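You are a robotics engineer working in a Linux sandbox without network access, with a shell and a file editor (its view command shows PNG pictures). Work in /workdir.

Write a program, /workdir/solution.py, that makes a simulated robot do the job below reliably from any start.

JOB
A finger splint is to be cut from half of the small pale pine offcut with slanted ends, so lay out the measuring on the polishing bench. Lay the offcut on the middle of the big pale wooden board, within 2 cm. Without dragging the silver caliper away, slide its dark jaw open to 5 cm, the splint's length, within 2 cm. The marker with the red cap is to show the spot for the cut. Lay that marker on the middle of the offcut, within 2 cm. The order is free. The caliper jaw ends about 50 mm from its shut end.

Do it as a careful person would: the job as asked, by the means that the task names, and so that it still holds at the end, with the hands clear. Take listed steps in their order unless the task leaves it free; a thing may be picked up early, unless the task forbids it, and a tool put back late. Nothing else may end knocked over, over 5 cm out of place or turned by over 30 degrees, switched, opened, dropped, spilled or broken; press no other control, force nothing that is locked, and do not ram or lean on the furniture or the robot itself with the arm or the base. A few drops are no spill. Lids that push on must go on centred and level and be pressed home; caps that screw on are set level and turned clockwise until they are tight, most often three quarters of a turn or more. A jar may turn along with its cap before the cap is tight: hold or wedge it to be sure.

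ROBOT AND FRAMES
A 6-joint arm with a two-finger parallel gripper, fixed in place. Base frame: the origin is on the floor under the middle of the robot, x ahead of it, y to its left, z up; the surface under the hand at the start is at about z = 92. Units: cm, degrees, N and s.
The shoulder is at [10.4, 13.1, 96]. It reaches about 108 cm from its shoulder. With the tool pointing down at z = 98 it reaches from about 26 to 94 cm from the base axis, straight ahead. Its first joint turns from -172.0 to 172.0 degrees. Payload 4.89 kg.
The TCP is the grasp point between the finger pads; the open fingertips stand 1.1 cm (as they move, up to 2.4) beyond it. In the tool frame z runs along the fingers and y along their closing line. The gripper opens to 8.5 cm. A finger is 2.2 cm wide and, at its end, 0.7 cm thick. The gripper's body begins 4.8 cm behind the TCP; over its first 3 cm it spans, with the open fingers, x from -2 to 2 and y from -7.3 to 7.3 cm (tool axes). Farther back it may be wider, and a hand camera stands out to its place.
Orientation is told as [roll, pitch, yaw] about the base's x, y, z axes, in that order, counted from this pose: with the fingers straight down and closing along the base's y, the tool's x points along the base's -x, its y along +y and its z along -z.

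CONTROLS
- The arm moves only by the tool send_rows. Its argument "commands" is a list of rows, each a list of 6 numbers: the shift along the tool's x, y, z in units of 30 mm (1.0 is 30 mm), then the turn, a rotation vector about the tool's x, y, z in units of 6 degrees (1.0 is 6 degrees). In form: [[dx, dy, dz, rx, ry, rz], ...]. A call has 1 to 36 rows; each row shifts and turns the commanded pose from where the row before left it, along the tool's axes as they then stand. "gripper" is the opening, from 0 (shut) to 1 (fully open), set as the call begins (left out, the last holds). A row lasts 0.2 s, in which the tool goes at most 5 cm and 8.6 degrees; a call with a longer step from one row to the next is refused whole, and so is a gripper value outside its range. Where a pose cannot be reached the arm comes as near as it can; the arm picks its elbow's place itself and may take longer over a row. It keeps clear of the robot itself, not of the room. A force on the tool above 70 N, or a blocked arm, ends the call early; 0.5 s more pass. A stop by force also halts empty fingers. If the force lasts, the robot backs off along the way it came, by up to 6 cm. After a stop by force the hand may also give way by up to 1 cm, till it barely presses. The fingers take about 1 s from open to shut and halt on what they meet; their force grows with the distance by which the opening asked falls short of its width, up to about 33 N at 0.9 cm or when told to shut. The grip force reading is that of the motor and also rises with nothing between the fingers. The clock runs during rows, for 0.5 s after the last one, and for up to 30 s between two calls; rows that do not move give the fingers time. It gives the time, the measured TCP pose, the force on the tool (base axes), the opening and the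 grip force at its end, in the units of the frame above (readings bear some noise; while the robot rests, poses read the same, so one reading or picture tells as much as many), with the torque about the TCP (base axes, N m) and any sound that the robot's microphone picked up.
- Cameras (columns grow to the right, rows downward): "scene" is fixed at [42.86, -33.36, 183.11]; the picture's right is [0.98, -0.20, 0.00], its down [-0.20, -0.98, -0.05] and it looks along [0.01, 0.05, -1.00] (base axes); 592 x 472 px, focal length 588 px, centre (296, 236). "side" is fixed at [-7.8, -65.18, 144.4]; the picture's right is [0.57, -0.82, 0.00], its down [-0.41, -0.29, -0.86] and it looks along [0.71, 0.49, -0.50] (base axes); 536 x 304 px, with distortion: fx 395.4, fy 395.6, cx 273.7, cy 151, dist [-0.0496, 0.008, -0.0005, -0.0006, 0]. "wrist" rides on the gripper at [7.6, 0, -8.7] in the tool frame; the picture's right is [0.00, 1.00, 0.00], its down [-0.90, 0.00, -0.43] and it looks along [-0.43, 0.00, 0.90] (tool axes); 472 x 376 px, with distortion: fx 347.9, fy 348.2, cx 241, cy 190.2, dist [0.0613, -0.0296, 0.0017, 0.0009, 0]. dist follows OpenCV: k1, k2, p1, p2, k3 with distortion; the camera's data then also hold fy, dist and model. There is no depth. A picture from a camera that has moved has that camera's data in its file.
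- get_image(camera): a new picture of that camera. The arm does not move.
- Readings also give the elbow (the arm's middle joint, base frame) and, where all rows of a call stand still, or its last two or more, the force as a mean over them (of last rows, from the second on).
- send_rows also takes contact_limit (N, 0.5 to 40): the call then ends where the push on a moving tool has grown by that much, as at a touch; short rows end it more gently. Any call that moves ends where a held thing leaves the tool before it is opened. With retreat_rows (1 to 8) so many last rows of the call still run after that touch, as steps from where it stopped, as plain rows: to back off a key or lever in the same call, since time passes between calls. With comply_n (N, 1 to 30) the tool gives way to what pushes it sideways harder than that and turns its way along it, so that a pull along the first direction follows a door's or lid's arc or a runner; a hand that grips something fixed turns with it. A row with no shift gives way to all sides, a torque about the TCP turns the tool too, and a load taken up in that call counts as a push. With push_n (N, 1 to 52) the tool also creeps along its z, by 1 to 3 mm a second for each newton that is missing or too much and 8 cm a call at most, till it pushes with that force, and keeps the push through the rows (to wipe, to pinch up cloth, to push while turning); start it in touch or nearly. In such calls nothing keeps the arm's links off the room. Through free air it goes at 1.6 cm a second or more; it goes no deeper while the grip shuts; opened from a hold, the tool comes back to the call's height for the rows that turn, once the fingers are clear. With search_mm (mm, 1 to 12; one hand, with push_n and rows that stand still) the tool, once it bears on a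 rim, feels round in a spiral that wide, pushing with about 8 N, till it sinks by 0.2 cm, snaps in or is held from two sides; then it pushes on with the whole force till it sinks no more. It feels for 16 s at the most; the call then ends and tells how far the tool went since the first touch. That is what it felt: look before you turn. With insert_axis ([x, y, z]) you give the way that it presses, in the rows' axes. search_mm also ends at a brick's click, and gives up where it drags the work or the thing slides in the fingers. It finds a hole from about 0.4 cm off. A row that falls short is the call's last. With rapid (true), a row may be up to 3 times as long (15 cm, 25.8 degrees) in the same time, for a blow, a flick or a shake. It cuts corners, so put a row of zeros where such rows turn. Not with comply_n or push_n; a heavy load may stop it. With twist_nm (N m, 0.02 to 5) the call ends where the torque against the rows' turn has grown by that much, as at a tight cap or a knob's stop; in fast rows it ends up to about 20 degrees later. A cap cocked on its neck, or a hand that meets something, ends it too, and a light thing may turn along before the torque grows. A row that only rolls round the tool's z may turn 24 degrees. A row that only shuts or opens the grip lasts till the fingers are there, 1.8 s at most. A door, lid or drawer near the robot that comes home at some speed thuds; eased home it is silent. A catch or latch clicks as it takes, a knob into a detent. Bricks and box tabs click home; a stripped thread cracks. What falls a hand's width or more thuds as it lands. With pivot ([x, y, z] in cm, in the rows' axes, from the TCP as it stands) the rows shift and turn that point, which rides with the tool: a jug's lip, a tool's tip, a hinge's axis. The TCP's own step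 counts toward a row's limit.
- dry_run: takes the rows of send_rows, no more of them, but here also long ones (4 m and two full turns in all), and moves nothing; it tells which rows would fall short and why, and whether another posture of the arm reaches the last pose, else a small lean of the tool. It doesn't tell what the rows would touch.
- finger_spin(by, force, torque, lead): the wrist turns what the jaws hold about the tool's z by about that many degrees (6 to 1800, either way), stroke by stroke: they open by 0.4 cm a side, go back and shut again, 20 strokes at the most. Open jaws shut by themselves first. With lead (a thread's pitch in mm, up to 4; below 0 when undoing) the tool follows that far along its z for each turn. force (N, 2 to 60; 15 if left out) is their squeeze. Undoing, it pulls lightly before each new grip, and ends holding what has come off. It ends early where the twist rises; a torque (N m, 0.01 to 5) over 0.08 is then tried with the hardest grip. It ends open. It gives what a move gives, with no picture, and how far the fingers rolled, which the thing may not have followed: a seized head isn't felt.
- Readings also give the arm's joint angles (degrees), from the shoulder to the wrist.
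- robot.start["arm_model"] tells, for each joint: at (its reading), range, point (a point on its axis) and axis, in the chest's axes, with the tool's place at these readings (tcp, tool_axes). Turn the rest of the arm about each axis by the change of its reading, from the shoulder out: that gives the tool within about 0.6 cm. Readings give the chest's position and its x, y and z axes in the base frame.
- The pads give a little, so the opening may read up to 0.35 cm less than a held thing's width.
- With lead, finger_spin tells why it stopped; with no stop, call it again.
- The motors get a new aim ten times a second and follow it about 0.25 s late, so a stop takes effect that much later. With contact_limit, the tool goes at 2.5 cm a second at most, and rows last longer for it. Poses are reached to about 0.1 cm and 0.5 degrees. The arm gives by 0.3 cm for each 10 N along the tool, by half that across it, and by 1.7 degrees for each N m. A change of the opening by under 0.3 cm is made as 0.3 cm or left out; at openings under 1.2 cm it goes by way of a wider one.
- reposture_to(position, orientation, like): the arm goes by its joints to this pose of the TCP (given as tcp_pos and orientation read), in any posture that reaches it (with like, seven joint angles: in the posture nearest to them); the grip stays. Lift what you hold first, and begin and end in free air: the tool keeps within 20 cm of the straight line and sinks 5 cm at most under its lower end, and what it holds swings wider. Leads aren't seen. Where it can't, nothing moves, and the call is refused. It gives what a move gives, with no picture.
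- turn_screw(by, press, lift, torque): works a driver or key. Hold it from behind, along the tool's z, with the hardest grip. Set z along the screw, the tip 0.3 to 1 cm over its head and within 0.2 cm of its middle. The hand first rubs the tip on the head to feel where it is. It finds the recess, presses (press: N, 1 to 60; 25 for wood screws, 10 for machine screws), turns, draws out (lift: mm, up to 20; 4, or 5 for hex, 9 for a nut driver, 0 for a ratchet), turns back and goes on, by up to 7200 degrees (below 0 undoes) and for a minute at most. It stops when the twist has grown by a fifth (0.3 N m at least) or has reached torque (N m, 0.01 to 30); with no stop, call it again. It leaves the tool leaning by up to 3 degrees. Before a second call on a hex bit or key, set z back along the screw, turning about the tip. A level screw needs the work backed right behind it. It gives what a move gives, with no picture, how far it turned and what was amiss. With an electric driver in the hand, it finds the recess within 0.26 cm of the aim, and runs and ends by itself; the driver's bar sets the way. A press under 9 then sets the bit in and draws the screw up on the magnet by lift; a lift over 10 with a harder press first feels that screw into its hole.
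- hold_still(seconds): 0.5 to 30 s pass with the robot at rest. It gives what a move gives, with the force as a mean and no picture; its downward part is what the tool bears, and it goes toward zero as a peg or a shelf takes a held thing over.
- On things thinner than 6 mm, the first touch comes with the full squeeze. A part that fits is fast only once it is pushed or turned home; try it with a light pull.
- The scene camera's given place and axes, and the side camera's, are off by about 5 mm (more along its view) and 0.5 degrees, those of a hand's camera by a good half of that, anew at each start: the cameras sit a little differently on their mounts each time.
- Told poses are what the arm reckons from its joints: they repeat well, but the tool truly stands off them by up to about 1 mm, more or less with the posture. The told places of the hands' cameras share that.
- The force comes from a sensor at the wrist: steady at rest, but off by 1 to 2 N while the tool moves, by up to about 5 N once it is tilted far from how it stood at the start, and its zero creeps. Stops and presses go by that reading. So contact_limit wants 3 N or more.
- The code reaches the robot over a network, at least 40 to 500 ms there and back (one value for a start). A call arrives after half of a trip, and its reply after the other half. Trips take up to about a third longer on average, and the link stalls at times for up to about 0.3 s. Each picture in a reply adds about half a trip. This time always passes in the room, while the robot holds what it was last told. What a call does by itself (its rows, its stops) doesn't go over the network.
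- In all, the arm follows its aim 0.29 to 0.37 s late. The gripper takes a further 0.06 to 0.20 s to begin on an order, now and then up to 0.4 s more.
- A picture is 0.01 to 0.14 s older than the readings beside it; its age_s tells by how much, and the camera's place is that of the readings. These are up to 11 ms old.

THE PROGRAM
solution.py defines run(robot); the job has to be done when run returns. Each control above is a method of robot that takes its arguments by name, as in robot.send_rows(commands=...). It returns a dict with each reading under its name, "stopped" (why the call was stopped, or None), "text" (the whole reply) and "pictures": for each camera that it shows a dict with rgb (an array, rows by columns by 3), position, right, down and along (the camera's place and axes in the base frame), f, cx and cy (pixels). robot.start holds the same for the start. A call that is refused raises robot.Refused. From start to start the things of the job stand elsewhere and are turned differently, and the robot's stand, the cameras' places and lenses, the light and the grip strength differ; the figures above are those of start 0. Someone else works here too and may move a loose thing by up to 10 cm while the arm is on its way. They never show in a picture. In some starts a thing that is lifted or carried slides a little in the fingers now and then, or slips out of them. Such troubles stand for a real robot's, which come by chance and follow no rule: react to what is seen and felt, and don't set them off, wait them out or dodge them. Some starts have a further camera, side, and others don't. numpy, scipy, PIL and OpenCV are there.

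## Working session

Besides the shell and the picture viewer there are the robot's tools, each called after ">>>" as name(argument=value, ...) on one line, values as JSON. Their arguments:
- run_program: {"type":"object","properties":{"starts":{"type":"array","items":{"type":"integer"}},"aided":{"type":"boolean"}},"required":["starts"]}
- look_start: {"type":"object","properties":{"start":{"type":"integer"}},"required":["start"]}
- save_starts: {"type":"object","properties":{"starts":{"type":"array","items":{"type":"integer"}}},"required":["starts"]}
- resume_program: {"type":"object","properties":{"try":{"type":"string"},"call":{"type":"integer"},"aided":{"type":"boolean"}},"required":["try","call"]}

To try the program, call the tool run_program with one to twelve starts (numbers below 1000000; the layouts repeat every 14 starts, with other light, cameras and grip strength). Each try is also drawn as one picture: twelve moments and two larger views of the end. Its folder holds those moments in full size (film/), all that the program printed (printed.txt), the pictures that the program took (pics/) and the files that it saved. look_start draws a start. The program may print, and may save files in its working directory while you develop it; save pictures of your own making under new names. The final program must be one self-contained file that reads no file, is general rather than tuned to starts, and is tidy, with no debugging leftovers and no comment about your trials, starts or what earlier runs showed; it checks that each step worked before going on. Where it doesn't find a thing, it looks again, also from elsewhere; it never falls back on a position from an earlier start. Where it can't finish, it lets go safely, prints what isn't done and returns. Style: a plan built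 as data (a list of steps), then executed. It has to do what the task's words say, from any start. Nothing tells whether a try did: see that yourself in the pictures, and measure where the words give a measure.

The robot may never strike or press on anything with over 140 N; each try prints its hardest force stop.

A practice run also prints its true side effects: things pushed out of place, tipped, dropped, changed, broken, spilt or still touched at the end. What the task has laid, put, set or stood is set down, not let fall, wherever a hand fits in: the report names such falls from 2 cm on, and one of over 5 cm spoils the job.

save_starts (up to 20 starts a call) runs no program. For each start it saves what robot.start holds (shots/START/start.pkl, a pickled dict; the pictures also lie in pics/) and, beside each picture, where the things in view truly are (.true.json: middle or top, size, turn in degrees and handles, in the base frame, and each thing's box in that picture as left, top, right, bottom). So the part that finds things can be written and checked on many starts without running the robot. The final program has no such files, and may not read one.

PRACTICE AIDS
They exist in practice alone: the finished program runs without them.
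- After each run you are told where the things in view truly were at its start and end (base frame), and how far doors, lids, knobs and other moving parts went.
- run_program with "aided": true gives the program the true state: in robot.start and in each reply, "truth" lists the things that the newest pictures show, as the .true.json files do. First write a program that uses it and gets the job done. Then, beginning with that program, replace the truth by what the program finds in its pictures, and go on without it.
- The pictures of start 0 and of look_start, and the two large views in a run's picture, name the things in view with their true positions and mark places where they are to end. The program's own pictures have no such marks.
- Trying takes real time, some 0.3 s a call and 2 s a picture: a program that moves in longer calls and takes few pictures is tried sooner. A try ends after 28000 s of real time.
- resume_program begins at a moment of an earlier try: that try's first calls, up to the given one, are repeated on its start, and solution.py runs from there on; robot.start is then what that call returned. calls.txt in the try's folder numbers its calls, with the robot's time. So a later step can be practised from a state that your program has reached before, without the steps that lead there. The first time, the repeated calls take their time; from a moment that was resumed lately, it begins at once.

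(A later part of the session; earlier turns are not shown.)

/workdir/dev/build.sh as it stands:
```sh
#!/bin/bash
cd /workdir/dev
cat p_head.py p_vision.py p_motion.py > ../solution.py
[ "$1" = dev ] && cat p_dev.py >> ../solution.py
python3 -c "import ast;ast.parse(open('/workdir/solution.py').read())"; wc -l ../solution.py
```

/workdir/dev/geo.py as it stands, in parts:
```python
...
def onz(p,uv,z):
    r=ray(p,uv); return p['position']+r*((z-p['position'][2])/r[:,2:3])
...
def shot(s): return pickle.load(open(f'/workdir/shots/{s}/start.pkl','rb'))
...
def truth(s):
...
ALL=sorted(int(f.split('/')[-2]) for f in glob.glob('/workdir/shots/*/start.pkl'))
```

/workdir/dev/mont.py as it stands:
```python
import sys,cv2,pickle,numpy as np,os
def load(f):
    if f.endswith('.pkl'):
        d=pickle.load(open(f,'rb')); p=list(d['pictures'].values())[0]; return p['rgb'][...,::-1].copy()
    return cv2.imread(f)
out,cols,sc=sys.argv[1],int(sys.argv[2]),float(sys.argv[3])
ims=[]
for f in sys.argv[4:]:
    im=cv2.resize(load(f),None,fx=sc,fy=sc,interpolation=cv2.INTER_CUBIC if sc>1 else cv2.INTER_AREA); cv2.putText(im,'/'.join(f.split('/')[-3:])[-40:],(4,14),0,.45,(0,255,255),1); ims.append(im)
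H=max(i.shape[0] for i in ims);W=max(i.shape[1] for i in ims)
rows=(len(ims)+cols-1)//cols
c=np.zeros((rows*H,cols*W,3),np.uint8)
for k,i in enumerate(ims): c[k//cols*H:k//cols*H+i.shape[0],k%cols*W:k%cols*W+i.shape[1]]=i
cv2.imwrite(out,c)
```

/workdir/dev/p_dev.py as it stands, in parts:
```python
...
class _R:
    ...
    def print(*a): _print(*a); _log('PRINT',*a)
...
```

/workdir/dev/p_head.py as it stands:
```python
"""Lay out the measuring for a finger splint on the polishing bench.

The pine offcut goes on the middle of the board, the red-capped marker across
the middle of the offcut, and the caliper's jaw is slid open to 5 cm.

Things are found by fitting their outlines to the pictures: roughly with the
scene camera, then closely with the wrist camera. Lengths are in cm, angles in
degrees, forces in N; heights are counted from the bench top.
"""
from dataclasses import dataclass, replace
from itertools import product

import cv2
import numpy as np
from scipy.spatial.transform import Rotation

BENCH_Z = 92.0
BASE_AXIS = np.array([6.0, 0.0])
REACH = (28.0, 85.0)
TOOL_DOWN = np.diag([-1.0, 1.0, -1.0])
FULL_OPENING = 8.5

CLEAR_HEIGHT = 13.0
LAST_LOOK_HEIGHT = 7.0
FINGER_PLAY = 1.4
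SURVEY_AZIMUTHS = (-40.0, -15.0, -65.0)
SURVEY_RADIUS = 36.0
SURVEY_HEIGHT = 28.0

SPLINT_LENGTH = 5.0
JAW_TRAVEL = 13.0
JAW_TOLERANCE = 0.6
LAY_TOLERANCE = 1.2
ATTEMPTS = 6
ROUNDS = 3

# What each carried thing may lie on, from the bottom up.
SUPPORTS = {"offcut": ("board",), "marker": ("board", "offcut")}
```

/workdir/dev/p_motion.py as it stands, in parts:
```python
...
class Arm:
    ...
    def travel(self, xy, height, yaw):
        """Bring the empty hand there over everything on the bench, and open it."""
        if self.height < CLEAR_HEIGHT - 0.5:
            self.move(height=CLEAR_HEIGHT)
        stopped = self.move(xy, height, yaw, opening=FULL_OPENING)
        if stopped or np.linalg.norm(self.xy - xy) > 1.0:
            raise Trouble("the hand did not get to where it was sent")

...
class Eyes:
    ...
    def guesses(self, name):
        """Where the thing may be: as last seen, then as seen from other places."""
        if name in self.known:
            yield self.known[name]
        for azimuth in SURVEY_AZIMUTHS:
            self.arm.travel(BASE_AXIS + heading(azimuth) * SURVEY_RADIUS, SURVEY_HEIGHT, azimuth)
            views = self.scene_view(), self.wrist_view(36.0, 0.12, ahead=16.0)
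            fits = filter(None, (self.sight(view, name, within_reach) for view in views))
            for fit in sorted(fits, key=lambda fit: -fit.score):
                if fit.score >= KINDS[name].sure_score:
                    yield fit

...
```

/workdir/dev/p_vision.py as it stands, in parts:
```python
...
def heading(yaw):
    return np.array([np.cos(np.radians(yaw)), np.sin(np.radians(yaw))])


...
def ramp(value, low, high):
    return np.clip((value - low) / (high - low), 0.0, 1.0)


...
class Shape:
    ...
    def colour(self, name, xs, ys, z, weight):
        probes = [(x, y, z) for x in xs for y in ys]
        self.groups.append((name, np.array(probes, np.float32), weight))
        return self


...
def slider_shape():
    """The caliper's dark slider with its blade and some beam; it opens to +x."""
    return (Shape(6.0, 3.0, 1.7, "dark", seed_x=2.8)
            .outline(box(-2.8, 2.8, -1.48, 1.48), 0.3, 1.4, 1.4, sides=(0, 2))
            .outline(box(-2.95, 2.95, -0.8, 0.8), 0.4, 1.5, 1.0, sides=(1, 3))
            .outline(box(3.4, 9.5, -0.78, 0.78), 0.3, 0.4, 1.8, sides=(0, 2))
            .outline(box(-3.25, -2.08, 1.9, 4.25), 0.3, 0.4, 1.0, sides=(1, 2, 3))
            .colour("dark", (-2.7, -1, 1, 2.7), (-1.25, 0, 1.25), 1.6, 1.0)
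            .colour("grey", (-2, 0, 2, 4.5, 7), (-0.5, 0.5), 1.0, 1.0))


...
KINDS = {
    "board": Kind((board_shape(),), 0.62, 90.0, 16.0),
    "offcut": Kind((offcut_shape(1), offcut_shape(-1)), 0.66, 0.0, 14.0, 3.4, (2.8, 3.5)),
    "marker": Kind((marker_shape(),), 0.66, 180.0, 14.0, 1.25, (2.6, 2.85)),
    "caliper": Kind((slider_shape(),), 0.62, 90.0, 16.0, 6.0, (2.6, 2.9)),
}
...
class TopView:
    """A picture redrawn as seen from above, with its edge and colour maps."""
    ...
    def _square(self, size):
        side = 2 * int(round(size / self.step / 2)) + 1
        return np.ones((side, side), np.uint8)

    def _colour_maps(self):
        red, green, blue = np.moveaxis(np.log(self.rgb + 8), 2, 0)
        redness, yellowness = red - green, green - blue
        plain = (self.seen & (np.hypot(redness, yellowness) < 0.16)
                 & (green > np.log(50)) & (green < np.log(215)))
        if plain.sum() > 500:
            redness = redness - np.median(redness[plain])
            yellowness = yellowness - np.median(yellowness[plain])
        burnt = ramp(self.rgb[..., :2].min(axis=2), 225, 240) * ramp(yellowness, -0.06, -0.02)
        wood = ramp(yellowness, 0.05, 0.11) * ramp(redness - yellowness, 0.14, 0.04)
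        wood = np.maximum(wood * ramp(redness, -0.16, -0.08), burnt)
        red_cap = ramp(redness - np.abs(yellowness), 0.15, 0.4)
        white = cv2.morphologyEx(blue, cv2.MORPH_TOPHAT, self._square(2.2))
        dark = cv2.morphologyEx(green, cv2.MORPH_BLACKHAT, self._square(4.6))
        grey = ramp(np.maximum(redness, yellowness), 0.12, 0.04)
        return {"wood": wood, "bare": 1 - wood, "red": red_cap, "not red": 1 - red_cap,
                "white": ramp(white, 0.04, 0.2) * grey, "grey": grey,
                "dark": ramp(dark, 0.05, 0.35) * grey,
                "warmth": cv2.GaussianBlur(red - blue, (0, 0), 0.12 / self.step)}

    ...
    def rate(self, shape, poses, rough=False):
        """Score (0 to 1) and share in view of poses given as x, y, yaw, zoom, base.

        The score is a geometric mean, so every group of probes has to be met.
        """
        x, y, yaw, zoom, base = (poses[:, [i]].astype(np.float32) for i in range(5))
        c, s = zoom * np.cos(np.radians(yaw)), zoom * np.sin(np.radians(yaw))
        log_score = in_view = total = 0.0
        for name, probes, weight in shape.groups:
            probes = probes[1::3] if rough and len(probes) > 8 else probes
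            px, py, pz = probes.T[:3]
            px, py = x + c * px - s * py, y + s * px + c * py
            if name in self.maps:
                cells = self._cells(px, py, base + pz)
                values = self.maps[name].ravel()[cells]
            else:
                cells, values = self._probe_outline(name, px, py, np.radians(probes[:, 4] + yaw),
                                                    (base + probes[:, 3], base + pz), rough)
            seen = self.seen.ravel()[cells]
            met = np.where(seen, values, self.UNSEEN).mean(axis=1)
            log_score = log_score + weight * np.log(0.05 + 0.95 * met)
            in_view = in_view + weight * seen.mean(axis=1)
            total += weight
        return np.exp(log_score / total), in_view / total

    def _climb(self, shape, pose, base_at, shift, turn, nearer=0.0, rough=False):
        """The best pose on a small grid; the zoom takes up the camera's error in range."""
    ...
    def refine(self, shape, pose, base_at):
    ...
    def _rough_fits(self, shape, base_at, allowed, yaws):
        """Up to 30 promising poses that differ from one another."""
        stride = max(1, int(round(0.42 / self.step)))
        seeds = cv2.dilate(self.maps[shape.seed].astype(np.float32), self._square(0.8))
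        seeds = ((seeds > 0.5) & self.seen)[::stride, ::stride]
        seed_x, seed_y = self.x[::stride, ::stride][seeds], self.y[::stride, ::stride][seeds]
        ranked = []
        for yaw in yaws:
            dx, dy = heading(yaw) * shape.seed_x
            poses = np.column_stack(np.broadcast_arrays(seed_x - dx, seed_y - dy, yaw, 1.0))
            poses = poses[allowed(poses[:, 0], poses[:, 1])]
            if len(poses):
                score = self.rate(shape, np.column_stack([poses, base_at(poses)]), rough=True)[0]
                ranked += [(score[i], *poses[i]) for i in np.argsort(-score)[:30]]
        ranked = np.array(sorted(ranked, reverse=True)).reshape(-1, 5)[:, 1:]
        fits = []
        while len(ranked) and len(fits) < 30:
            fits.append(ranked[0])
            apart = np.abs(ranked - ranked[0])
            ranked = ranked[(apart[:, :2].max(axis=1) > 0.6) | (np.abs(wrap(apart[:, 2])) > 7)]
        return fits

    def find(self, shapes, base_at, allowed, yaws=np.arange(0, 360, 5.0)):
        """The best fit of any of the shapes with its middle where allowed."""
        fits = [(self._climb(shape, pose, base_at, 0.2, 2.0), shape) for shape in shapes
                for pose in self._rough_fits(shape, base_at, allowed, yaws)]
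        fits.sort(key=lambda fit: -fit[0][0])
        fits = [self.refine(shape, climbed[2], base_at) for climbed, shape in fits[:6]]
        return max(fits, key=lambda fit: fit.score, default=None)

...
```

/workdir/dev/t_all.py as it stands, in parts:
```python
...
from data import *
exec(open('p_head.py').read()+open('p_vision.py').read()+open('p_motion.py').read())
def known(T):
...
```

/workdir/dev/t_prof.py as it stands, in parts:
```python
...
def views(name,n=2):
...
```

```bash
cd /workdir/dev && cat t_scene.py data.py; ls ../runs/024_start120553/pics | grep png | tr '\n' ' '
```

```text
import sys,time
from geo import *
exec(open('p_head.py').read()+open('p_vision.py').read())
def reach(x,y):
    r=np.hypot(x-6,y); return (r>28)&(r<85)&(x>25)
flat=lambda P: np.zeros(len(P))
def one(s):
    T=truth(s); p=shot(s)['pictures']['scene']; t0=time.time()
    c=onz(p,[[p['cx'],p['cy']]],92)[0,:2]
    v=TopView(p,c,48,.16); out=f'{s:6d} '
    B=np.array(T['board']['centre'][:2])
    tr={'board':(B,0),'offcut':(B+[-6,11.2],-90),'marker':(np.array(T['marker']['centre'][:2]) if 'marker' in T else B,177),'caliper':(B+[2.5,-20],180)}
    for n in KINDS:
        f=v.find(KINDS[n].shapes,flat,reach); e=f.xy-tr[n][0]
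        g=v.find(KINDS[n].shapes,flat,lambda x,y: reach(x,y)&(np.hypot(x-tr[n][0][0],y-tr[n][0][1])>(9 if n=='board' else 5)))
        out+=f'| {n[0]} {e[0]:5.1f} {e[1]:5.1f} {wrap(f.yaw-tr[n][1],180 if n=="board" else 360):5.1f} s{f.score:.2f} x{g.score if g else 0:.2f} '
        if n=='caliper':
            o=v.jaw_opening(f); out+=f'{o.opening if o else np.nan:.2f}'
    return out+f' {time.time()-t0:.1f}s'
if __name__=='__main__':
    from multiprocessing import Pool
    cv2.setNumThreads(1)
    for o in Pool(2).imap(one,[int(a) for a in sys.argv[1:]] or ALL): print(o,flush=True)
import re,glob,pickle,numpy as np
from lib import rot_of
def entries(pattern):
    out=[]
    for d in sorted(glob.glob('/workdir/runs/'+pattern)):
        try: L=open(d+'/log.txt').read()
        except FileNotFoundError: L=open(d+'/printed.txt').read()
        seen=set()
        for m in re.finditer(r'v(\d\d\d) (sight|in_hand) (\w+) (?:\(([-\d.]+),([-\d.]+)\) yaw ([-\d.]+) b([\d.]+) s([\d.]+))?',L):
            f=f'{d}/v{m[1]}_wrist.pkl'
            if glob.glob(f) and (f,m[3]) not in seen:
                seen.add((f,m[3])); out.append((f,m[2],m[3],float(m[8] or 0)))
    return out
def load(f):
    d=pickle.load(open(f,'rb')); return d['pictures']['wrist'],d['state'],d['T']
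000_scene.png 000_side.png 000_wrist.png 003_wrist.png 005_wrist.png 008_wrist.png 010_wrist.png 013_wrist.png 016_wrist.png 021_wrist.png 024_wrist.png 031_wrist.png 033_wrist.png 036_wrist.png 039_wrist.png 046_wrist.png 048_wrist.png 051_wrist.png 054_wrist.png 058_wrist.png 070_wrist.png 072_wrist.png 076_wrist.png 081_wrist.png 083_wrist.png 091_wrist.png 093_wrist.png 096_wrist.png 099_wrist.png 108_wrist.png 110_wrist.png 113_wrist.png 115_wrist.png 118_wrist.png 
```

>>> save_starts(starts=[3019,3020,3021,3022,3023,3024,3025,3026,3027,3028,3029,3030,3031,3032,3033,3034,3035,3036,3037,3038])

```text
shots/3019: start.pkl, pics/000_scene.true.json, pics/000_wrist.true.json, pics/000_side.true.json
shots/3020: start.pkl, pics/000_scene.true.json, pics/000_wrist.true.json, pics/000_side.true.json
shots/3021: start.pkl, pics/000_scene.true.json, pics/000_wrist.true.json, pics/000_side.true.json
shots/3022: start.pkl, pics/000_scene.true.json, pics/000_wrist.true.json, pics/000_side.true.json
shots/3023: start.pkl, pics/000_scene.true.json, pics/000_wrist.true.json, pics/000_side.true.json
shots/3024: start.pkl, pics/000_scene.true.json, pics/000_wrist.true.json, pics/000_side.true.json
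shots/3025: start.pkl, pics/000_scene.true.json, pics/000_wrist.true.json, pics/000_side.true.json
shots/3026: start.pkl, pics/000_scene.true.json, pics/000_wrist.true.json, pics/000_side.true.json
shots/3027: start.pkl, pics/000_scene.true.json, pics/000_wrist.true.json, pics/000_side.true.json
shots/3028: start.pkl, pics/000_scene.true.json, pics/000_wrist.true.json, pics/000_side.true.json
shots/3029: start.pkl, pics/000_scene.true.json, pics/000_wrist.true.json, pics/000_side.true.json
shots/3030: start.pkl, pics/000_scene.true.json, pics/000_wrist.true.json, pics/000_side.true.json
shots/3031: start.pkl, pics/000_scene.true.json, pics/000_wrist.true.json, pics/000_side.true.json
shots/3032: start.pkl, pics/000_scene.true.json, pics/000_wrist.true.json, pics/000_side.true.json
shots/3033: start.pkl, pics/000_scene.true.json, pics/000_wrist.true.json, pics/000_side.true.json
shots/3034: start.pkl, pics/000_scene.true.json, pics/000_wrist.true.json, pics/000_side.true.json
shots/3035: start.pkl, pics/000_scene.true.json, pics/000_wrist.true.json, pics/000_side.true.json
shots/3036: start.pkl, pics/000_scene.true.json, pics/000_wrist.true.json, pics/000_side.true.json
shots/3037: start.pkl, pics/000_scene.true.json, pics/000_wrist.true.json, pics/000_side.true.json
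shots/3038: start.pkl, pics/000_scene.true.json, pics/000_wrist.true.json, pics/000_side.true.json
```

>>> save_starts(starts=[3039,3040,3041,3042,3043,3044,3045,3046,3047,3048,3049,3050,3051,3052,3053,3054,3055,3056,3057,3058])

```text
shots/3039: start.pkl, pics/000_scene.true.json, pics/000_wrist.true.json, pics/000_side.true.json
shots/3040: start.pkl, pics/000_scene.true.json, pics/000_wrist.true.json, pics/000_side.true.json
shots/3041: start.pkl, pics/000_scene.true.json, pics/000_wrist.true.json, pics/000_side.true.json
shots/3042: start.pkl, pics/000_scene.true.json, pics/000_wrist.true.json, pics/000_side.true.json
shots/3043: start.pkl, pics/000_scene.true.json, pics/000_wrist.true.json, pics/000_side.true.json
shots/3044: start.pkl, pics/000_scene.true.json, pics/000_wrist.true.json, pics/000_side.true.json
shots/3045: start.pkl, pics/000_scene.true.json, pics/000_wrist.true.json, pics/000_side.true.json
shots/3046: start.pkl, pics/000_scene.true.json, pics/000_wrist.true.json, pics/000_side.true.json
shots/3047: start.pkl, pics/000_scene.true.json, pics/000_wrist.true.json, pics/000_side.true.json
shots/3048: start.pkl, pics/000_scene.true.json, pics/000_wrist.true.json, pics/000_side.true.json
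shots/3049: start.pkl, pics/000_scene.true.json, pics/000_wrist.true.json, pics/000_side.true.json
shots/3050: start.pkl, pics/000_scene.true.json, pics/000_wrist.true.json, pics/000_side.true.json
shots/3051: start.pkl, pics/000_scene.true.json, pics/000_wrist.true.json, pics/000_side.true.json
shots/3052: start.pkl, pics/000_scene.true.json, pics/000_wrist.true.json, pics/000_side.true.json
shots/3053: start.pkl, pics/000_scene.true.json, pics/000_wrist.true.json, pics/000_side.true.json
shots/3054: start.pkl, pics/000_scene.true.json, pics/000_wrist.true.json, pics/000_side.true.json
shots/3055: start.pkl, pics/000_scene.true.json, pics/000_wrist.true.json, pics/000_side.true.json
shots/3056: start.pkl, pics/000_scene.true.json, pics/000_wrist.true.json, pics/000_side.true.json
shots/3057: start.pkl, pics/000_scene.true.json, pics/000_wrist.true.json, pics/000_side.true.json
shots/3058: start.pkl, pics/000_scene.true.json, pics/000_wrist.true.json, pics/000_side.true.json
```

>>> save_starts(starts=[3059,3060,3061,3062,3063,3064,3065,3066,3067,3068,3069,3070,3071,3072,3073,3074,3075,3076,3077,3078])

```text
shots/3059: start.pkl, pics/000_scene.true.json, pics/000_wrist.true.json, pics/000_side.true.json
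shots/3060: start.pkl, pics/000_scene.true.json, pics/000_wrist.true.json, pics/000_side.true.json
shots/3061: start.pkl, pics/000_scene.true.json, pics/000_wrist.true.json, pics/000_side.true.json
shots/3062: start.pkl, pics/000_scene.true.json, pics/000_wrist.true.json, pics/000_side.true.json
shots/3063: start.pkl, pics/000_scene.true.json, pics/000_wrist.true.json, pics/000_side.true.json
shots/3064: start.pkl, pics/000_scene.true.json, pics/000_wrist.true.json, pics/000_side.true.json
shots/3065: start.pkl, pics/000_scene.true.json, pics/000_wrist.true.json, pics/000_side.true.json
shots/3066: start.pkl, pics/000_scene.true.json, pics/000_wrist.true.json, pics/000_side.true.json
shots/3067: start.pkl, pics/000_scene.true.json, pics/000_wrist.true.json, pics/000_side.true.json
shots/3068: start.pkl, pics/000_scene.true.json, pics/000_wrist.true.json, pics/000_side.true.json
shots/3069: start.pkl, pics/000_scene.true.json, pics/000_wrist.true.json, pics/000_side.true.json
shots/3070: start.pkl, pics/000_scene.true.json, pics/000_wrist.true.json, pics/000_side.true.json
shots/3071: start.pkl, pics/000_scene.true.json, pics/000_wrist.true.json, pics/000_side.true.json
shots/3072: start.pkl, pics/000_scene.true.json, pics/000_wrist.true.json, pics/000_side.true.json
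shots/3073: start.pkl, pics/000_scene.true.json, pics/000_wrist.true.json, pics/000_side.true.json
shots/3074: start.pkl, pics/000_scene.true.json, pics/000_wrist.true.json, pics/000_side.true.json
shots/3075: start.pkl, pics/000_scene.true.json, pics/000_wrist.true.json, pics/000_side.true.json
shots/3076: start.pkl, pics/000_scene.true.json, pics/000_wrist.true.json, pics/000_side.true.json
shots/3077: start.pkl, pics/000_scene.true.json, pics/000_wrist.true.json, pics/000_side.true.json
shots/3078: start.pkl, pics/000_scene.true.json, pics/000_wrist.true.json, pics/000_side.true.json
```

```bash
cd /workdir/dev && cat geo.py; python3 mont.py /tmp/b.png 3 0.85 ../runs/024_start120553/pics/{033,036,039,046,048,051,054,058,070}_wrist.png; sed -n 28,66p ../runs/024_start120553/calls.txt | tr '\n' ';'
```

```text
import numpy as np,cv2,pickle
def KD(p):
    return np.array([[p['f'],0,p['cx']],[0,p.get('fy',p['f']),p['cy']],[0,0,1.]]),np.array(p.get('dist',[0]*5),float)
def proj(p,P):
    P=np.atleast_2d(np.array(P,float)); R=np.array([p['right'],p['down'],p['along']]); C=(P-p['position'])@R.T
    K,D=KD(p); return cv2.projectPoints(C,np.zeros(3),np.zeros(3),K,D)[0][:,0]
def ray(p,uv):
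    K,D=KD(p); n=cv2.undistortPoints(np.array(uv,float).reshape(-1,1,2),K,D)[:,0]
    R=np.array([p['right'],p['down'],p['along']]); return np.c_[n,np.ones(len(n))]@R
def onz(p,uv,z):
    r=ray(p,uv); return p['position']+r*((z-p['position'][2])/r[:,2:3])
def rect(p,x0,x1,y0,y1,z,res):
    X,Y=np.meshgrid(np.arange(x0,x1,res),np.arange(y1,y0,-res)); uv=proj(p,np.c_[X.ravel(),Y.ravel(),np.full(X.size,z)]).reshape(*X.shape,2).astype(np.float32)
    return cv2.remap(p['rgb'],uv[...,0]-.5,uv[...,1]-.5,cv2.INTER_CUBIC)
def shot(s): return pickle.load(open(f'/workdir/shots/{s}/start.pkl','rb'))
def pk(f): return list(pickle.load(open(f,'rb'))['pictures'].values())[0]
import json,glob
def truth(s):
    th=[]
    for f in glob.glob(f'/workdir/shots/{s}/pics/*.true.json'): th+=json.load(open(f))['things']
    T={}
    for t in th:
        if t['name']=='bare maple board': T['board']=t
        if t['name']=='split pine offcut': T['offcut']=t
        if t['name']=='caliper jaw': T['jaw']=t
        if t['name']=='marker' and abs(abs(t['yaw'])-177)<2: T['marker']=t
    return T
ALL=sorted(int(f.split('/')[-2]) for f in glob.glob('/workdir/shots/*/start.pkl'))
28 43.8 s send_rows;29 43.9 s get_image;30 45.5 s send_rows;31 46.4 s send_rows;32 46.5 s get_image;33 49.9 s send_rows;34 51.2 s send_rows;35 52.7 s send_rows;36 56.0 s send_rows;37 56.1 s get_image;38 60.3 s send_rows;39 60.4 s get_image;40 62.3 s send_rows;41 62.4 s get_image;42 64.2 s send_rows;43 65.1 s send_rows;44 65.2 s get_image;45 68.2 s send_rows;46 69.4 s send_rows;47 69.4 s get_image;48 71.0 s send_rows;49 74.3 s send_rows;50 76.5 s send_rows;51 77.9 s send_rows;52 80.7 s send_rows;53 83.8 s send_rows;54 85.3 s send_rows;55 86.8 s send_rows;56 86.8 s get_image;57 90.9 s send_rows;58 90.9 s get_image;59 92.8 s send_rows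;60 93.7 s send_rows;61 93.8 s get_image;62 97.2 s send_rows;63 98.7 s send_rows;64 100.6 s send_rows;65 100.7 s get_image;66 103.3 s send_rows;
```

View /tmp/b.png

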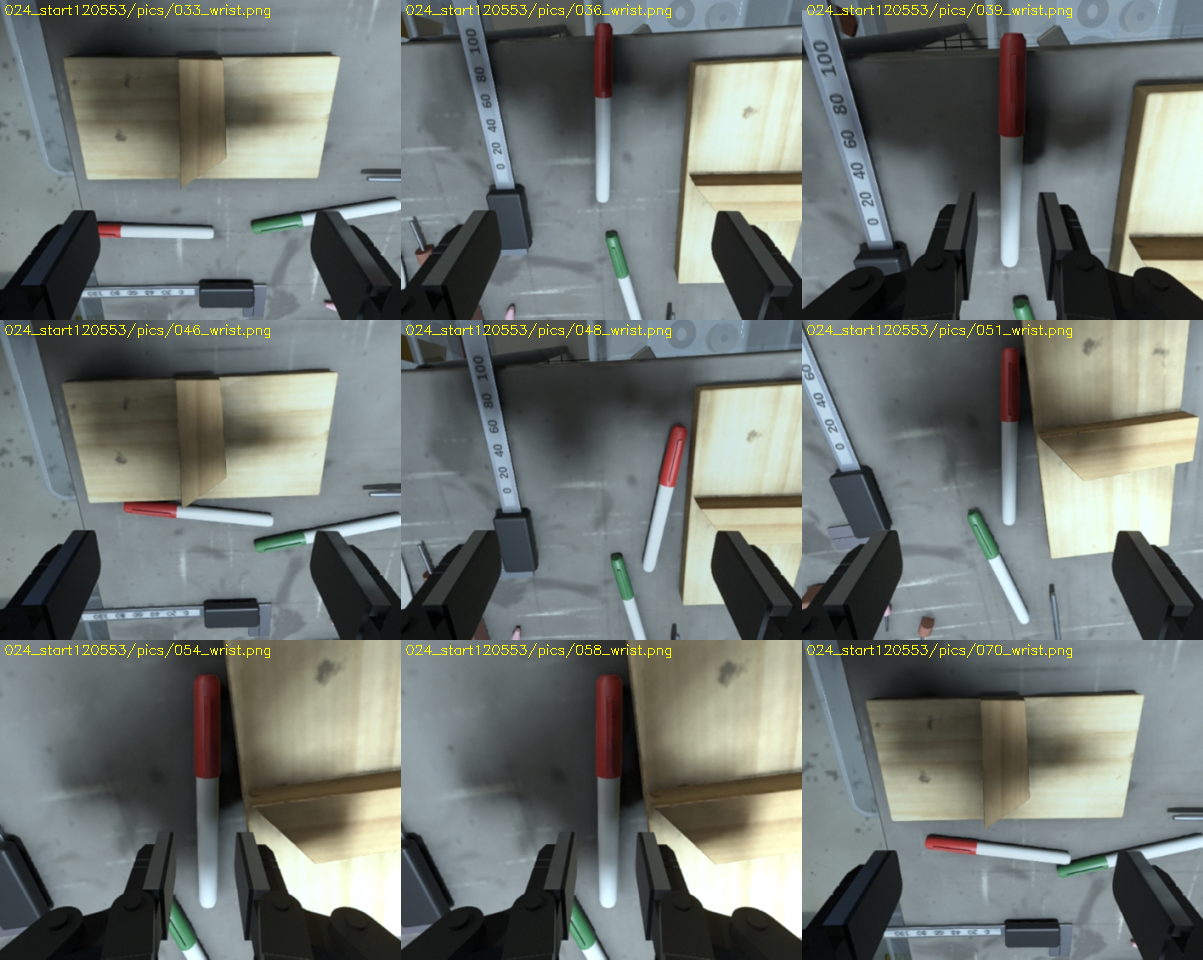

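```bash
cd /workdir/dev && cat > t_sc2.py <<'EOF'
import sys,time,os
from geo import *
exec(open('p_head.py').read()+open(os.environ.get('V','p_vision.py')).read())
def reach(x,y):
    r=np.hypot(x-6,y); return (r>28)&(r<85)&(x>28)
flat=lambda P: np.zeros(len(P))
NAMES=os.environ.get('N','board,offcut,marker,caliper').split(',')
def one(s):
    T=truth(s); p=shot(s)['pictures']['scene']
    c=onz(p,[[p['cx'],p['cy']]],92)[0,:2]
    v=TopView(p,c,48,.16); out={}
    B=np.array(T['board']['centre'][:2])
    tr={'board':(B,0),'offcut':(B+[-6,11.2],-90),'marker':(np.array(T['marker']['centre'][:2]) if 'marker' in T else B,177),'caliper':(B+[2.7,-20.1],180)}
    for n in NAMES:
        t0=time.time()
        f=v.find(KINDS[n].shapes,flat,reach); dt=time.time()-t0
        near=v.find(KINDS[n].shapes,flat,lambda x,y:np.hypot(x-tr[n][0][0],y-tr[n][0][1])<2.5)
        g=v.find(KINDS[n].shapes,flat,lambda x,y: reach(x,y)&(np.hypot(x-tr[n][0][0],y-tr[n][0][1])>(9 if n=='board' else 5)))
        out[n]=(float(np.linalg.norm(f.xy-tr[n][0])),float(f.score),float(near.score) if near else 0,float(near.in_view) if near else 0,float(g.score) if g else 0,dt)
    return s,out
if __name__=='__main__':
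    from multiprocessing import Pool
    cv2.setNumThreads(1)
    R=dict(Pool(2).map(one,[int(a) for a in sys.argv[1:]] or ALL))
    for n in NAMES:
        A=np.array([R[s][n] for s in R]); S=np.array(list(R))
        ok=(A[:,0]<2.5)&(A[:,1]>=KINDS[n].sure_score)
        print(n,'found',ok.sum(),'of',len(A),'true score pct',np.percentile(A[ok,1],[0,5,50]).round(2),'false pct',np.percentile(A[:,4],[50,95,100]).round(2),'t',A[:,5].mean().round(2))
        for s,a in zip(S[~ok],A[~ok]): print('   miss',s,a.round(2))
EOF
time python3 t_sc2.py; python3 -c "
from geo import *
print([(s,shot(s)['joint angles']) for s in ALL if shot(s)['elbow'][2]<118 or abs(shot(s)['joint angles'][0])>95],len(ALL))"
```

```text
board found 153 of 154 true score pct [0.68 0.83 0.91] false pct [0.46 0.53 0.61] t 0.43
   miss 3036 [0.75 0.57 0.58 1.   0.4  0.5 ]
offcut found 150 of 154 true score pct [0.72 0.86 0.91] false pct [0.56 0.65 0.7 ] t 0.88
   miss 12 [13.63  0.52  0.5   1.    0.52  1.04]
   miss 22 [1.65 0.61 0.61 1.   0.5  0.98]
   miss 3021 [1.76 0.66 0.66 1.   0.5  1.03]
   miss 3047 [35.76  0.56  0.55  1.    0.56  1.06]
marker found 152 of 154 true score pct [0.79 0.86 0.9 ] false pct [0.57 0.73 0.78] t 0.15
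   miss 65 [38.39  0.55  0.46  1.    0.55  0.15]
   miss 3036 [35.84  0.56  0.53  1.    0.56  0.14]
caliper found 152 of 154 true score pct [0.65 0.7  0.81] false pct [0.52 0.62 0.65] t 0.56
   miss 3021 [27.1   0.5   0.72  1.    0.5   0.56]
   miss 751339 [67.06  0.5   0.73  1.    0.5   0.6 ]
[(11, [119.3, -84.4, 0.0, 53.4, -31.0, 90.0, 119.3]), (15, [-97.6, 5.7, 0.0, 81.6, 87.4, 89.9, -97.5]), (24, [-97.9, -7.4, 0.0, 98.1, 90.7, 90.0, -97.9]), (25, [-105.2, -11.9, 0.0, 103.5, 91.5, 90.0, -105.3]), (34, [-97.5, -6.9, 0.0, 100.5, 93.7, 90.0, -97.5]), (41, [-97.3, -10.8, 0.0, 101.0, 90.2, 90.0, -97.3]), (58, [-100.9, 6.2, 0.0, 85.6, 91.9, 90.0, -100.9]), (61, [-99.9, -4.9, 0.0, 95.7, 90.9, 90.0, -99.9]), (1000, [-99.2, -5.7, 0.0, 85.0, 79.3, 89.9, -99.2]), (1001, [-96.9, 0.7, 0.0, 85.5, 86.1, 90.0, -96.8]), (1002, [-96.2, 5.6, 0.0, 81.3, 86.9, 90.0, -96.1]), (3000, [-96.0, 0.6, 0.0, 89.6, 90.2, 90.0, -96.1]), (3006, [-105.7, -4.8, 0.0, 83.8, 79.1, 90.0, -105.7]), (3016, [-102.7, -5.1, 0.0, 84.0, 78.9, 90.0, -102.7]), (3022, [-96.1, -9.5, 0.0, 89.9, 80.6, 90.0, -96.1]), (3051, [-98.0, 1.6, 0.0, 78.9, 80.4, 90.0, -97.9]), (3062, [-106.1, -1.1, 0.0, 86.3, 85.1, 90.0, -106.0]), (3068, [-100.4, 4.9, 0.0, 82.1, 87.0, 90.0, -100.4]), (3073, [-96.9, -7.7, 0.0, 100.3, 92.6, 90.1, -96.9]), (3076, [-103.7, 6.6, 0.0, 82.0, 88.5, 90.0, -103.7])] 154
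real	6m15.385s
user	11m57.389s
sys	0m3.906s
```

```bash
cd /workdir/dev && cat > t_r.py <<'EOF'
from geo import *
exec(open('p_head.py').read()+open('p_vision.py').read())
def reach(x,y):
    r=np.hypot(x-6,y); return (r>28)&(r<85)&(x>28)
flat=lambda P: np.zeros(len(P))
for s in (3021,751339):
    T=truth(s); p=shot(s)['pictures']['scene']
    c=onz(p,[[p['cx'],p['cy']]],92)[0,:2]
    v=TopView(p,c,48,.16); B=np.array(T['board']['centre'][:2])+[2.7,-20.1]
    sh=KINDS['caliper'].shapes[0]
    for tag,al in (('all',reach),('near',lambda x,y:np.hypot(x-B[0],y-B[1])<2.5)):
        F=np.array(v._rough_fits(sh,flat,al,np.arange(0,360,5.)))
        sc=v.rate(sh,np.c_[F,np.zeros(len(F))],rough=True)[0]
        print(s,tag,[(round(f[0]-B[0]),round(f[1]-B[1]),int(f[2]),round(float(x),2)) for f,x in zip(F,sc)][:30 if tag=='all' else 4])
EOF
python3 t_r.py; python3 mont.py /tmp/b.png 2 1 ../shots/{3021,3036,3047,65}/pics/000_scene.png
```

```text
3021 all [(4, 27, 175, 0.74), (11, 28, 185, 0.7), (5, 20, 110, 0.7), (6, 24, 100, 0.7), (5, 27, 165, 0.69), (0, 30, 295, 0.69), (-3, 32, 210, 0.68), (6, 25, 40, 0.68), (6, 25, 275, 0.68), (6, 24, 90, 0.68), (21, 16, 345, 0.68), (4, 26, 130, 0.68), (-8, 0, 180, 0.68), (12, 30, 80, 0.68), (-10, 0, 180, 0.67), (15, 35, 220, 0.67), (-17, 32, 275, 0.67), (15, 38, 250, 0.67), (17, 14, 200, 0.67), (-19, 25, 275, 0.67), (3, 30, 280, 0.67), (10, 30, 75, 0.66), (4, 27, 180, 0.66), (5, 27, 180, 0.66), (2, 28, 170, 0.66), (-2, 31, 200, 0.66), (-21, 19, 95, 0.66), (5, 26, 30, 0.66), (5, 25, 120, 0.66), (27, 15, 175, 0.66)]
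3021 near [(-1, -2, 160, 0.58), (-1, 1, 170, 0.58), (-1, 1, 180, 0.57), (-2, -2, 175, 0.57)]
751339 all [(-2, 68, 105, 0.78), (-5, 74, 195, 0.76), (-2, 68, 95, 0.76), (-18, 74, 30, 0.75), (-19, 74, 20, 0.73), (-1, 67, 80, 0.72), (-3, 73, 180, 0.71), (1, 67, 10, 0.71), (-17, 75, 25, 0.71), (-3, 74, 195, 0.7), (-5, 76, 175, 0.7), (-1, 72, 175, 0.7), (-2, 68, 285, 0.7), (2, 68, 90, 0.7), (-19, 75, 35, 0.7), (-18, 71, 10, 0.7), (3, 67, 5, 0.7), (-1, 73, 180, 0.69), (-17, 76, 15, 0.69), (-18, 75, 5, 0.69), (-18, 75, 15, 0.69), (26, 42, 30, 0.69), (1, 67, 5, 0.68), (-1, 67, 100, 0.68), (-1, 67, 110, 0.68), (-19, 74, 10, 0.68), (1, 69, 355, 0.68), (-17, 76, 10, 0.68), (-18, 75, 30, 0.67), (-1, 66, 75, 0.67)]
751339 near [(-1, 0, 180, 0.62), (0, -1, 200, 0.55), (-1, 0, 210, 0.54), (-2, 0, 225, 0.54)]
```

View /tmp/b.png

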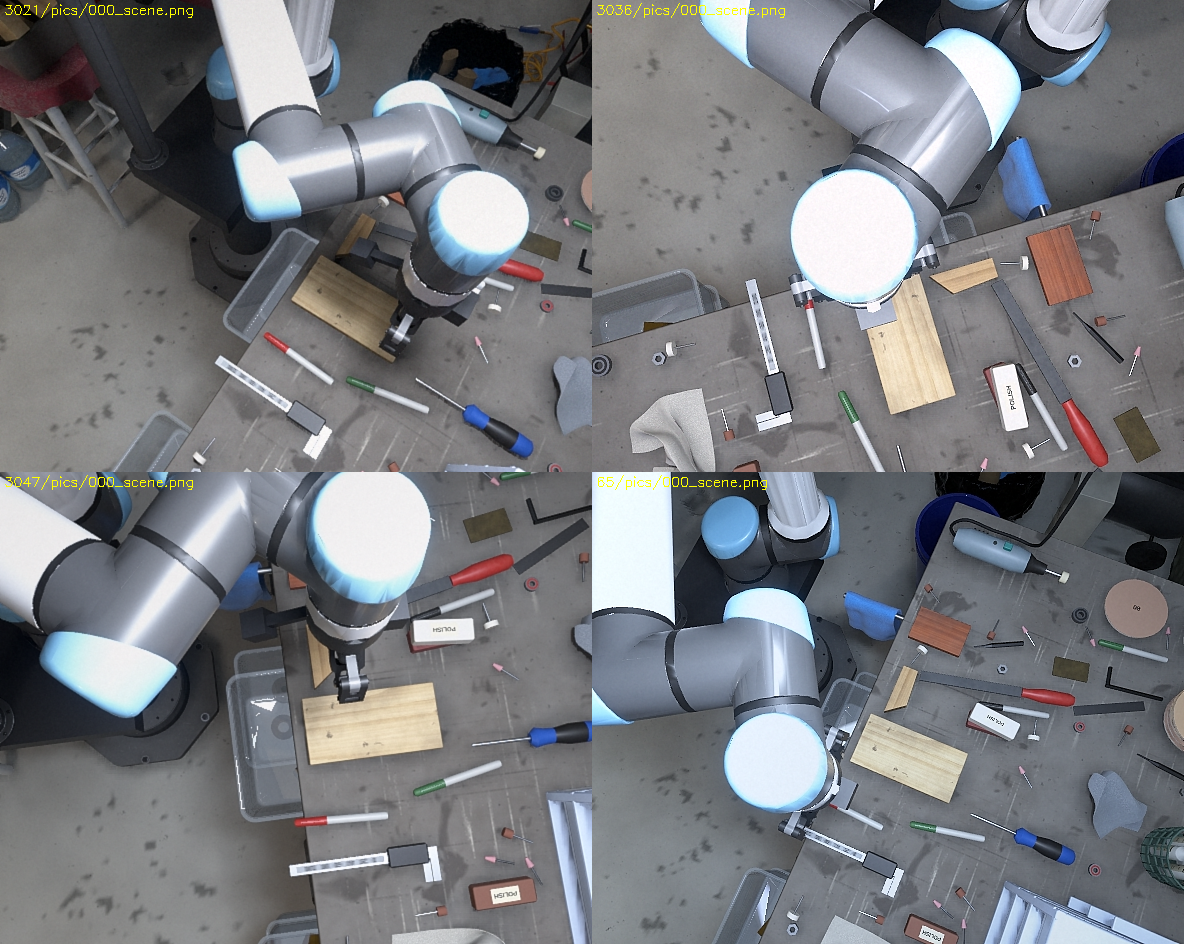

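```bash
cd /workdir/dev && cat > t_r2.py <<'EOF'
from geo import *
import sys
src=open('p_head.py').read()+open('p_vision.py').read().replace('len(fits) < 30','len(fits) < 150')
def variant(*reps):
    s=src
    for a,b in reps:
        assert a in s,a
        s=s.replace(a,b)
    ns={'__name__':'__main__'}; exec(s,ns); return ns
A=('len(probes) > 8','len(probes) > 12')
DIL=('"dark": ramp(dark, 0.05, 0.35) * grey','"dark": cv2.dilate(ramp(dark, 0.05, 0.35) * grey, self._square(0.4))')
RIM=('.colour("dark", (-2.7, -1, 1, 2.7), (-1.25, 0, 1.25), 1.6, 1.0)','.colour("dark", (-2.8, -1, 1, 2.8), (-1.35, 1.35), 1.6, 1.0)')
V={'base':variant(),'A':variant(A),'A+dil':variant(A,DIL),'rim':variant(RIM),'rim+dil':variant(RIM,DIL)}
def reach(x,y):
    r=np.hypot(x-6,y); return (r>28)&(r<85)&(x>28)
flat=lambda P: np.zeros(len(P))
def one(s):
    T=truth(s); p=shot(s)['pictures']['scene']
    c=onz(p,[[p['cx'],p['cy']]],92)[0,:2]; B=np.array(T['board']['centre'][:2])+[2.7,-20.1]
    out=[]; views={}
    for k,ns in V.items():
        key='dil' in k
        if key not in views: views[key]=ns['TopView'](p,c,48,.16)
        v=views[key]; v.__class__=ns['TopView']; sh=ns['KINDS']['caliper'].shapes[0]
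        F=np.array(v._rough_fits(sh,flat,reach,np.arange(0,360,5.)))
        t=v.refine(sh,np.array([*B,180,1.,0]),flat)
        t2=v.find([sh],flat,lambda x,y:np.hypot(x-B[0],y-B[1])<2.5,np.array([175,180.,185]))
        t=max([x for x in (t,t2) if x],key=lambda f:f.score)
        good=(np.hypot(F[:,0]-t.x,F[:,1]-t.y)<.9)&(np.abs(ns['wrap'](F[:,2]-180))<6)
        bad=F[np.hypot(F[:,0]-B[0],F[:,1]-B[1])>5][:30]
        cl=sorted([v._climb(sh,q,flat,.2,2.) for q in bad],key=lambda c:-c[0])[:3]
        fs=max([v.refine(sh,c[2],flat).score for c in cl] or [0])
        out.append((np.argmax(good) if good.any() else 999,t.score,fs))
    return out
if __name__=='__main__':
    from multiprocessing import Pool
    cv2.setNumThreads(1)
    R=np.array(Pool(2).map(one,ALL)); S=np.array(ALL)
    for i,k in enumerate(V):
        o=np.argsort(-R[:,i,0])[:8]
        print(k,'worst ranks',[(int(S[j]),int(R[j,i,0])) for j in o],'\n   true',np.percentile(R[:,i,1],[0,5,50]).round(2),'false',np.percentile(R[:,i,2],[50,95,100]).round(2),'min margin',np.sort(R[:,i,1]-R[:,i,2])[:4].round(2))
EOF
time python3 t_r2.py
```

```text
base worst ranks [(3021, 999), (751339, 999), (5, 24), (3009, 15), (3053, 14), (3013, 12), (55, 8), (16, 6)] 
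   true [0.66 0.72 0.81] false [0.52 0.61 0.65] min margin [0.12 0.12 0.12 0.13]
A worst ranks [(3021, 999), (3025, 1), (0, 0), (1, 0), (4, 0), (5, 0), (2, 0), (3, 0)] 
   true [0.66 0.72 0.82] false [0.52 0.61 0.66] min margin [0.13 0.13 0.13 0.15]
A+dil worst ranks [(3025, 1), (0, 0), (2, 0), (1, 0), (4, 0), (5, 0), (6, 0), (3, 0)] 
   true [0.7  0.74 0.83] false [0.53 0.63 0.67] min margin [0.14 0.15 0.15 0.15]
rim worst ranks [(3021, 999), (3025, 1), (0, 0), (1, 0), (4, 0), (5, 0), (2, 0), (3, 0)] 
   true [0.68 0.71 0.81] false [0.51 0.61 0.65] min margin [0.1  0.11 0.12 0.14]
rim+dil worst ranks [(0, 0), (1, 0), (2, 0), (3, 0), (4, 0), (5, 0), (6, 0), (7, 0)] 
   true [0.71 0.74 0.83] false [0.53 0.64 0.67] min margin [0.13 0.14 0.14 0.15]
real	5m0.167s
user	9m21.278s
sys	0m5.557s
```

```bash
cd /workdir/dev && cp p_vision.py p_vision_v2.py && cp p_motion.py p_motion_v2.py && cp p_head.py p_head_v2.py && python3 - <<'EOF'
def sub(f,a,b):
    s=open(f).read(); assert s.count(a)==1,(f,a); open(f,'w').write(s.replace(a,b))
sub('p_vision.py','len(probes) > 8','len(probes) > 12')
sub('p_vision.py','''        grey = ramp(np.maximum(redness, yellowness), 0.12, 0.04)
''','''        grey = ramp(np.maximum(redness, yellowness), 0.12, 0.04)
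        # A glossy dark thing may show dark only in a thin line round its rim.
        dark = cv2.dilate(ramp(dark, 0.05, 0.35) * grey, self._square(0.4))
''')
sub('p_vision.py','''"grey": grey,
                "dark": ramp(dark, 0.05, 0.35) * grey,
''','''"grey": grey, "dark": dark,
''')
sub('p_head.py','''SURVEY_AZIMUTHS = (-40.0, -15.0, -65.0)
SURVEY_RADIUS = 36.0
SURVEY_HEIGHT = 28.0
''','''# Azimuth and radius of the places to search from: drawn in, which clears the
# scene camera's view, or out over the bench for the wrist camera.
SURVEY_SPOTS = ((-40.0, 36.0), (-45.0, 56.0), (-20.0, 52.0), (-15.0, 36.0), (-65.0, 36.0))
SURVEY_HEIGHT = 28.0
''')
sub('p_head.py','''"marker": ("board", "offcut")}
''','''"marker": ("board", "offcut")}


''')
sub('p_motion.py','''        for azimuth in SURVEY_AZIMUTHS:
            self.arm.travel(BASE_AXIS + heading(azimuth) * SURVEY_RADIUS, SURVEY_HEIGHT, azimuth)''','''        for azimuth, radius in SURVEY_SPOTS:
            self.arm.travel(BASE_AXIS + heading(azimuth) * radius, SURVEY_HEIGHT, azimuth)''')
EOF
cat t_all.py; cat rep.py
```

```text
import sys,collections
from data import *
exec(open('p_head.py').read()+open('p_vision.py').read()+open('p_motion.py').read())
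def known(T):
    k={}
    for n,t in T.items():
        c=t['centre']; base={'board':0,'offcut':round(c[2]-92.93,1),'marker':round(c[2]-92.72,1),'caliper':0}[n]
        k[n]=Sighting(KINDS[n].shapes[0],c[0]-(.2 if n=='caliper' else 0),c[1]+(.1 if n=='caliper' else 0),t.get('yaw',180),max(base,0))
    return k
def one(e):
    f,how,name,_=e
    p,st,T=load(f); tcp=np.array(st['tcp_pos'])
    if tcp[2]>117: return []
    v=TopView(p,tcp[:2],21,.08,hand_mask(p,tcp,tool_axes(st['orientation']),st['width']))
    E=Eyes.__new__(Eyes); E.known=K=known(T); out=[]
    near=lambda x,y: np.hypot(x-tcp[0],y-tcp[1])<13
    if name not in K or (NAMES and name not in NAMES and how!='sight'): return []
    t=K[name]
    if how=='in_hand':
        g=v.find(KINDS[name].shapes[:1],lambda P:np.full(len(P),t.base),lambda x,y:np.hypot(x-tcp[0],y-tcp[1])<4.5,t.yaw+np.arange(-15,16,5.))
        return [((name,'hand'),f,g.score,np.linalg.norm(g.xy-t.xy),g.in_view,0)]
    if np.linalg.norm(t.xy-tcp[:2])<3 and (not NAMES or name in NAMES):
        g=E.sight(v,name,near); o=0
        if name=='caliper':
            j=v.jaw_opening(g); o=j.opening-T[name]['now'] if j else 9
        out.append(((name,'low' if tcp[2]-t.base<103 else 'hov','b%d'%round(t.base)),f,g.score if g else 0,np.linalg.norm(g.xy-t.xy) if g else 99,g.in_view if g else 0,o,wrap(g.yaw-t.yaw,180) if g else 0))
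    for n in NAMES or KINDS:
        if n in K:
            g=E.sight(v,n,lambda x,y: near(x,y)&(np.hypot(x-K[n].x,y-K[n].y)>(9 if n=='board' else 4)))
            if g: out.append(((n,'FALSE'),f,g.score+.3*(1-g.in_view)*0,0,g.in_view,g))
    return out
NAMES=[a for a in sys.argv[3:]]
if __name__=='__main__':
    from multiprocessing import Pool
    cv2.setNumThreads(1)
    es=[];cnt=collections.Counter()
    for pat in sys.argv[1].split(','):
      for e in entries(pat):
        k=(e[0].split('/')[-2],e[2]); cnt[k]+=1
        if cnt[k]<=int(sys.argv[2]): es.append(e)
    R=collections.defaultdict(list)
    for o in Pool(2).imap(one,es,4):
        for r in o: R[r[0]].append(r[1:])
    sh=lambda f:f.split('runs/')[1].replace('_wrist.pkl','').replace('start','')
    for k in sorted(R):
        r=R[k]; sc=np.array([x[1] for x in r]); er=np.array([x[2] for x in r])
        if k[1]=='FALSE':
            print(k,len(r),'p50 %.2f p95 %.2f'%tuple(np.percentile(sc,[50,95])),[(sh(x[0]),'%.2f v%.2f (%.0f,%.0f,%.0f)'%(x[1],x[3],x[4].x,x[4].y,x[4].yaw)) for x in sorted(r,key=lambda x:-x[1])[:3]])
        else:
            print(k,len(r),'score min %.2f p10 %.2f p50 %.2f'%(sc.min(),*np.percentile(sc,[10,50])),'err p50 %.2f max %.2f'%(np.median(er),er.max()),'view min %.2f'%min(x[3] for x in r),sh(r[sc.argmin()][0]),sh(r[er.argmax()][0]),
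              ('yaw %.1f'%np.mean([x[5] for x in r]) if len(r[0])>5 else ''),('open',np.percentile([x[4] for x in r],[0,10,50,90,100]).round(2)) if k[0]=='caliper' else '')
import sys,glob,re
for d in sorted(glob.glob('/workdir/runs/'+sys.argv[1]+'_*'),key=lambda d:int(d.split('start')[-1])):
    L=open(d+'/log.txt').read()
    sc={}
    for m in re.finditer(r'v(\d+) (sight|in_hand) (\w+) .* s([\d.]+) v([\d.]+)',L):
        if int(m[1]): sc.setdefault(m[3][0]+('h' if m[2]=='in_hand' else ''),[]).append(float(m[4]))
    print(d[14:],' '.join(f'{k}{min(v):.2f}/{len(v)}' for k,v in sc.items()),re.findall(r'CAL (.*)',L),'jaw',re.findall(r'TRUE caliper.* ([\d.]+)\n',L))
    for l in L.split('\n'):
        if 'left the tool' in l or ('PRINT' in l and 'laid out' not in l): print('     ',l[:150])
```

```bash
cd /workdir/dev && sed -i 's/o=j.opening-T\[name\]\[.now.\] if j else 9/o=j-T[name]["now"] if j is not None else 9/' t_all.py && time python3 t_all.py '021_*,022_*,020_*' 6 2>&1 | cut -c1-330
```

```text
('board', 'FALSE') 275 p50 0.48 p95 0.54 [('022_28/v015', '0.57 v0.77 (64,-33,0)'), ('022_38/v009', '0.56 v0.73 (63,-37,0)'), ('022_31/v009', '0.56 v0.66 (44,-33,91)')]
('board', 'hov', 'b0') 59 score min 0.77 p10 0.79 p50 0.84 err p50 0.28 max 0.50 view min 1.00 022_30/v024 022_31/v001 yaw 0.1 
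('caliper', 'FALSE') 275 p50 0.51 p95 0.56 [('022_38/v012', '0.60 v0.45 (40,-57,0)'), ('020_19/v004', '0.59 v0.60 (39,-47,-0)'), ('020_28/v005', '0.59 v1.00 (46,-51,-0)')]
('caliper', 'hov', 'b0') 49 score min 0.79 p10 0.81 p50 0.84 err p50 0.33 max 0.55 view min 1.00 022_37/v021 022_31/v019 yaw 0.3 ('open', array([-0.6 , -0.31, -0.02,  0.1 ,  0.14]))
('caliper', 'low', 'b0') 17 score min 0.76 p10 0.76 p50 0.78 err p50 0.22 max 0.47 view min 1.00 021_18/v021 022_31/v018 yaw 0.8 ('open', array([-0.3 , -0.28, -0.02,  0.13,  0.18]))
('marker', 'FALSE') 225 p50 0.47 p95 0.69 [('022_28/v011', '0.75 v0.71 (41,-45,-3)'), ('020_28/v003', '0.75 v0.71 (41,-45,-3)'), ('022_34/v012', '0.74 v0.70 (39,-45,-1)')]
('marker', 'hand') 24 score min 0.76 p10 0.77 p50 0.77 err p50 0.29 max 0.59 view min 0.80 022_29/v014 022_31/v014  
('marker', 'hov', 'b0') 30 score min 0.85 p10 0.87 p50 0.89 err p50 0.27 max 0.55 view min 1.00 020_19/v004 021_17/v014 yaw 0.2 
('marker', 'hov', 'b4') 20 score min 0.69 p10 0.72 p50 0.78 err p50 0.30 max 0.57 view min 1.00 022_37/v026 022_31/v016 yaw 0.1 
('marker', 'low', 'b0') 16 score min 0.86 p10 0.88 p50 0.89 err p50 0.28 max 0.54 view min 1.00 022_37/v016 021_17/v015 yaw 0.2 
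('offcut', 'FALSE') 275 p50 0.52 p95 0.62 [('022_33/v012', '0.68 v0.59 (49,-31,5)'), ('021_17/v015', '0.67 v0.58 (45,-41,-1)'), ('022_30/v012', '0.67 v0.53 (49,-37,4)')]
('offcut', 'hand') 26 score min 0.68 p10 0.72 p50 0.75 err p50 0.30 max 0.77 view min 0.74 022_32/v008 022_31/v008  
('offcut', 'hov', 'b0') 57 score min 0.84 p10 0.86 p50 0.88 err p50 0.28 max 0.54 view min 1.00 022_30/v003 022_31/v003 yaw 0.1 
('offcut', 'low', 'b0') 13 score min 0.76 p10 0.81 p50 0.83 err p50 0.26 max 0.39 view min 1.00 022_32/v006 022_36/v006 yaw -0.1 
real	3m50.779s
user	7m24.745s
sys	0m6.974s
```

```bash
cd /workdir/dev && ./build.sh dev
```

```text
943 ../solution.py
```

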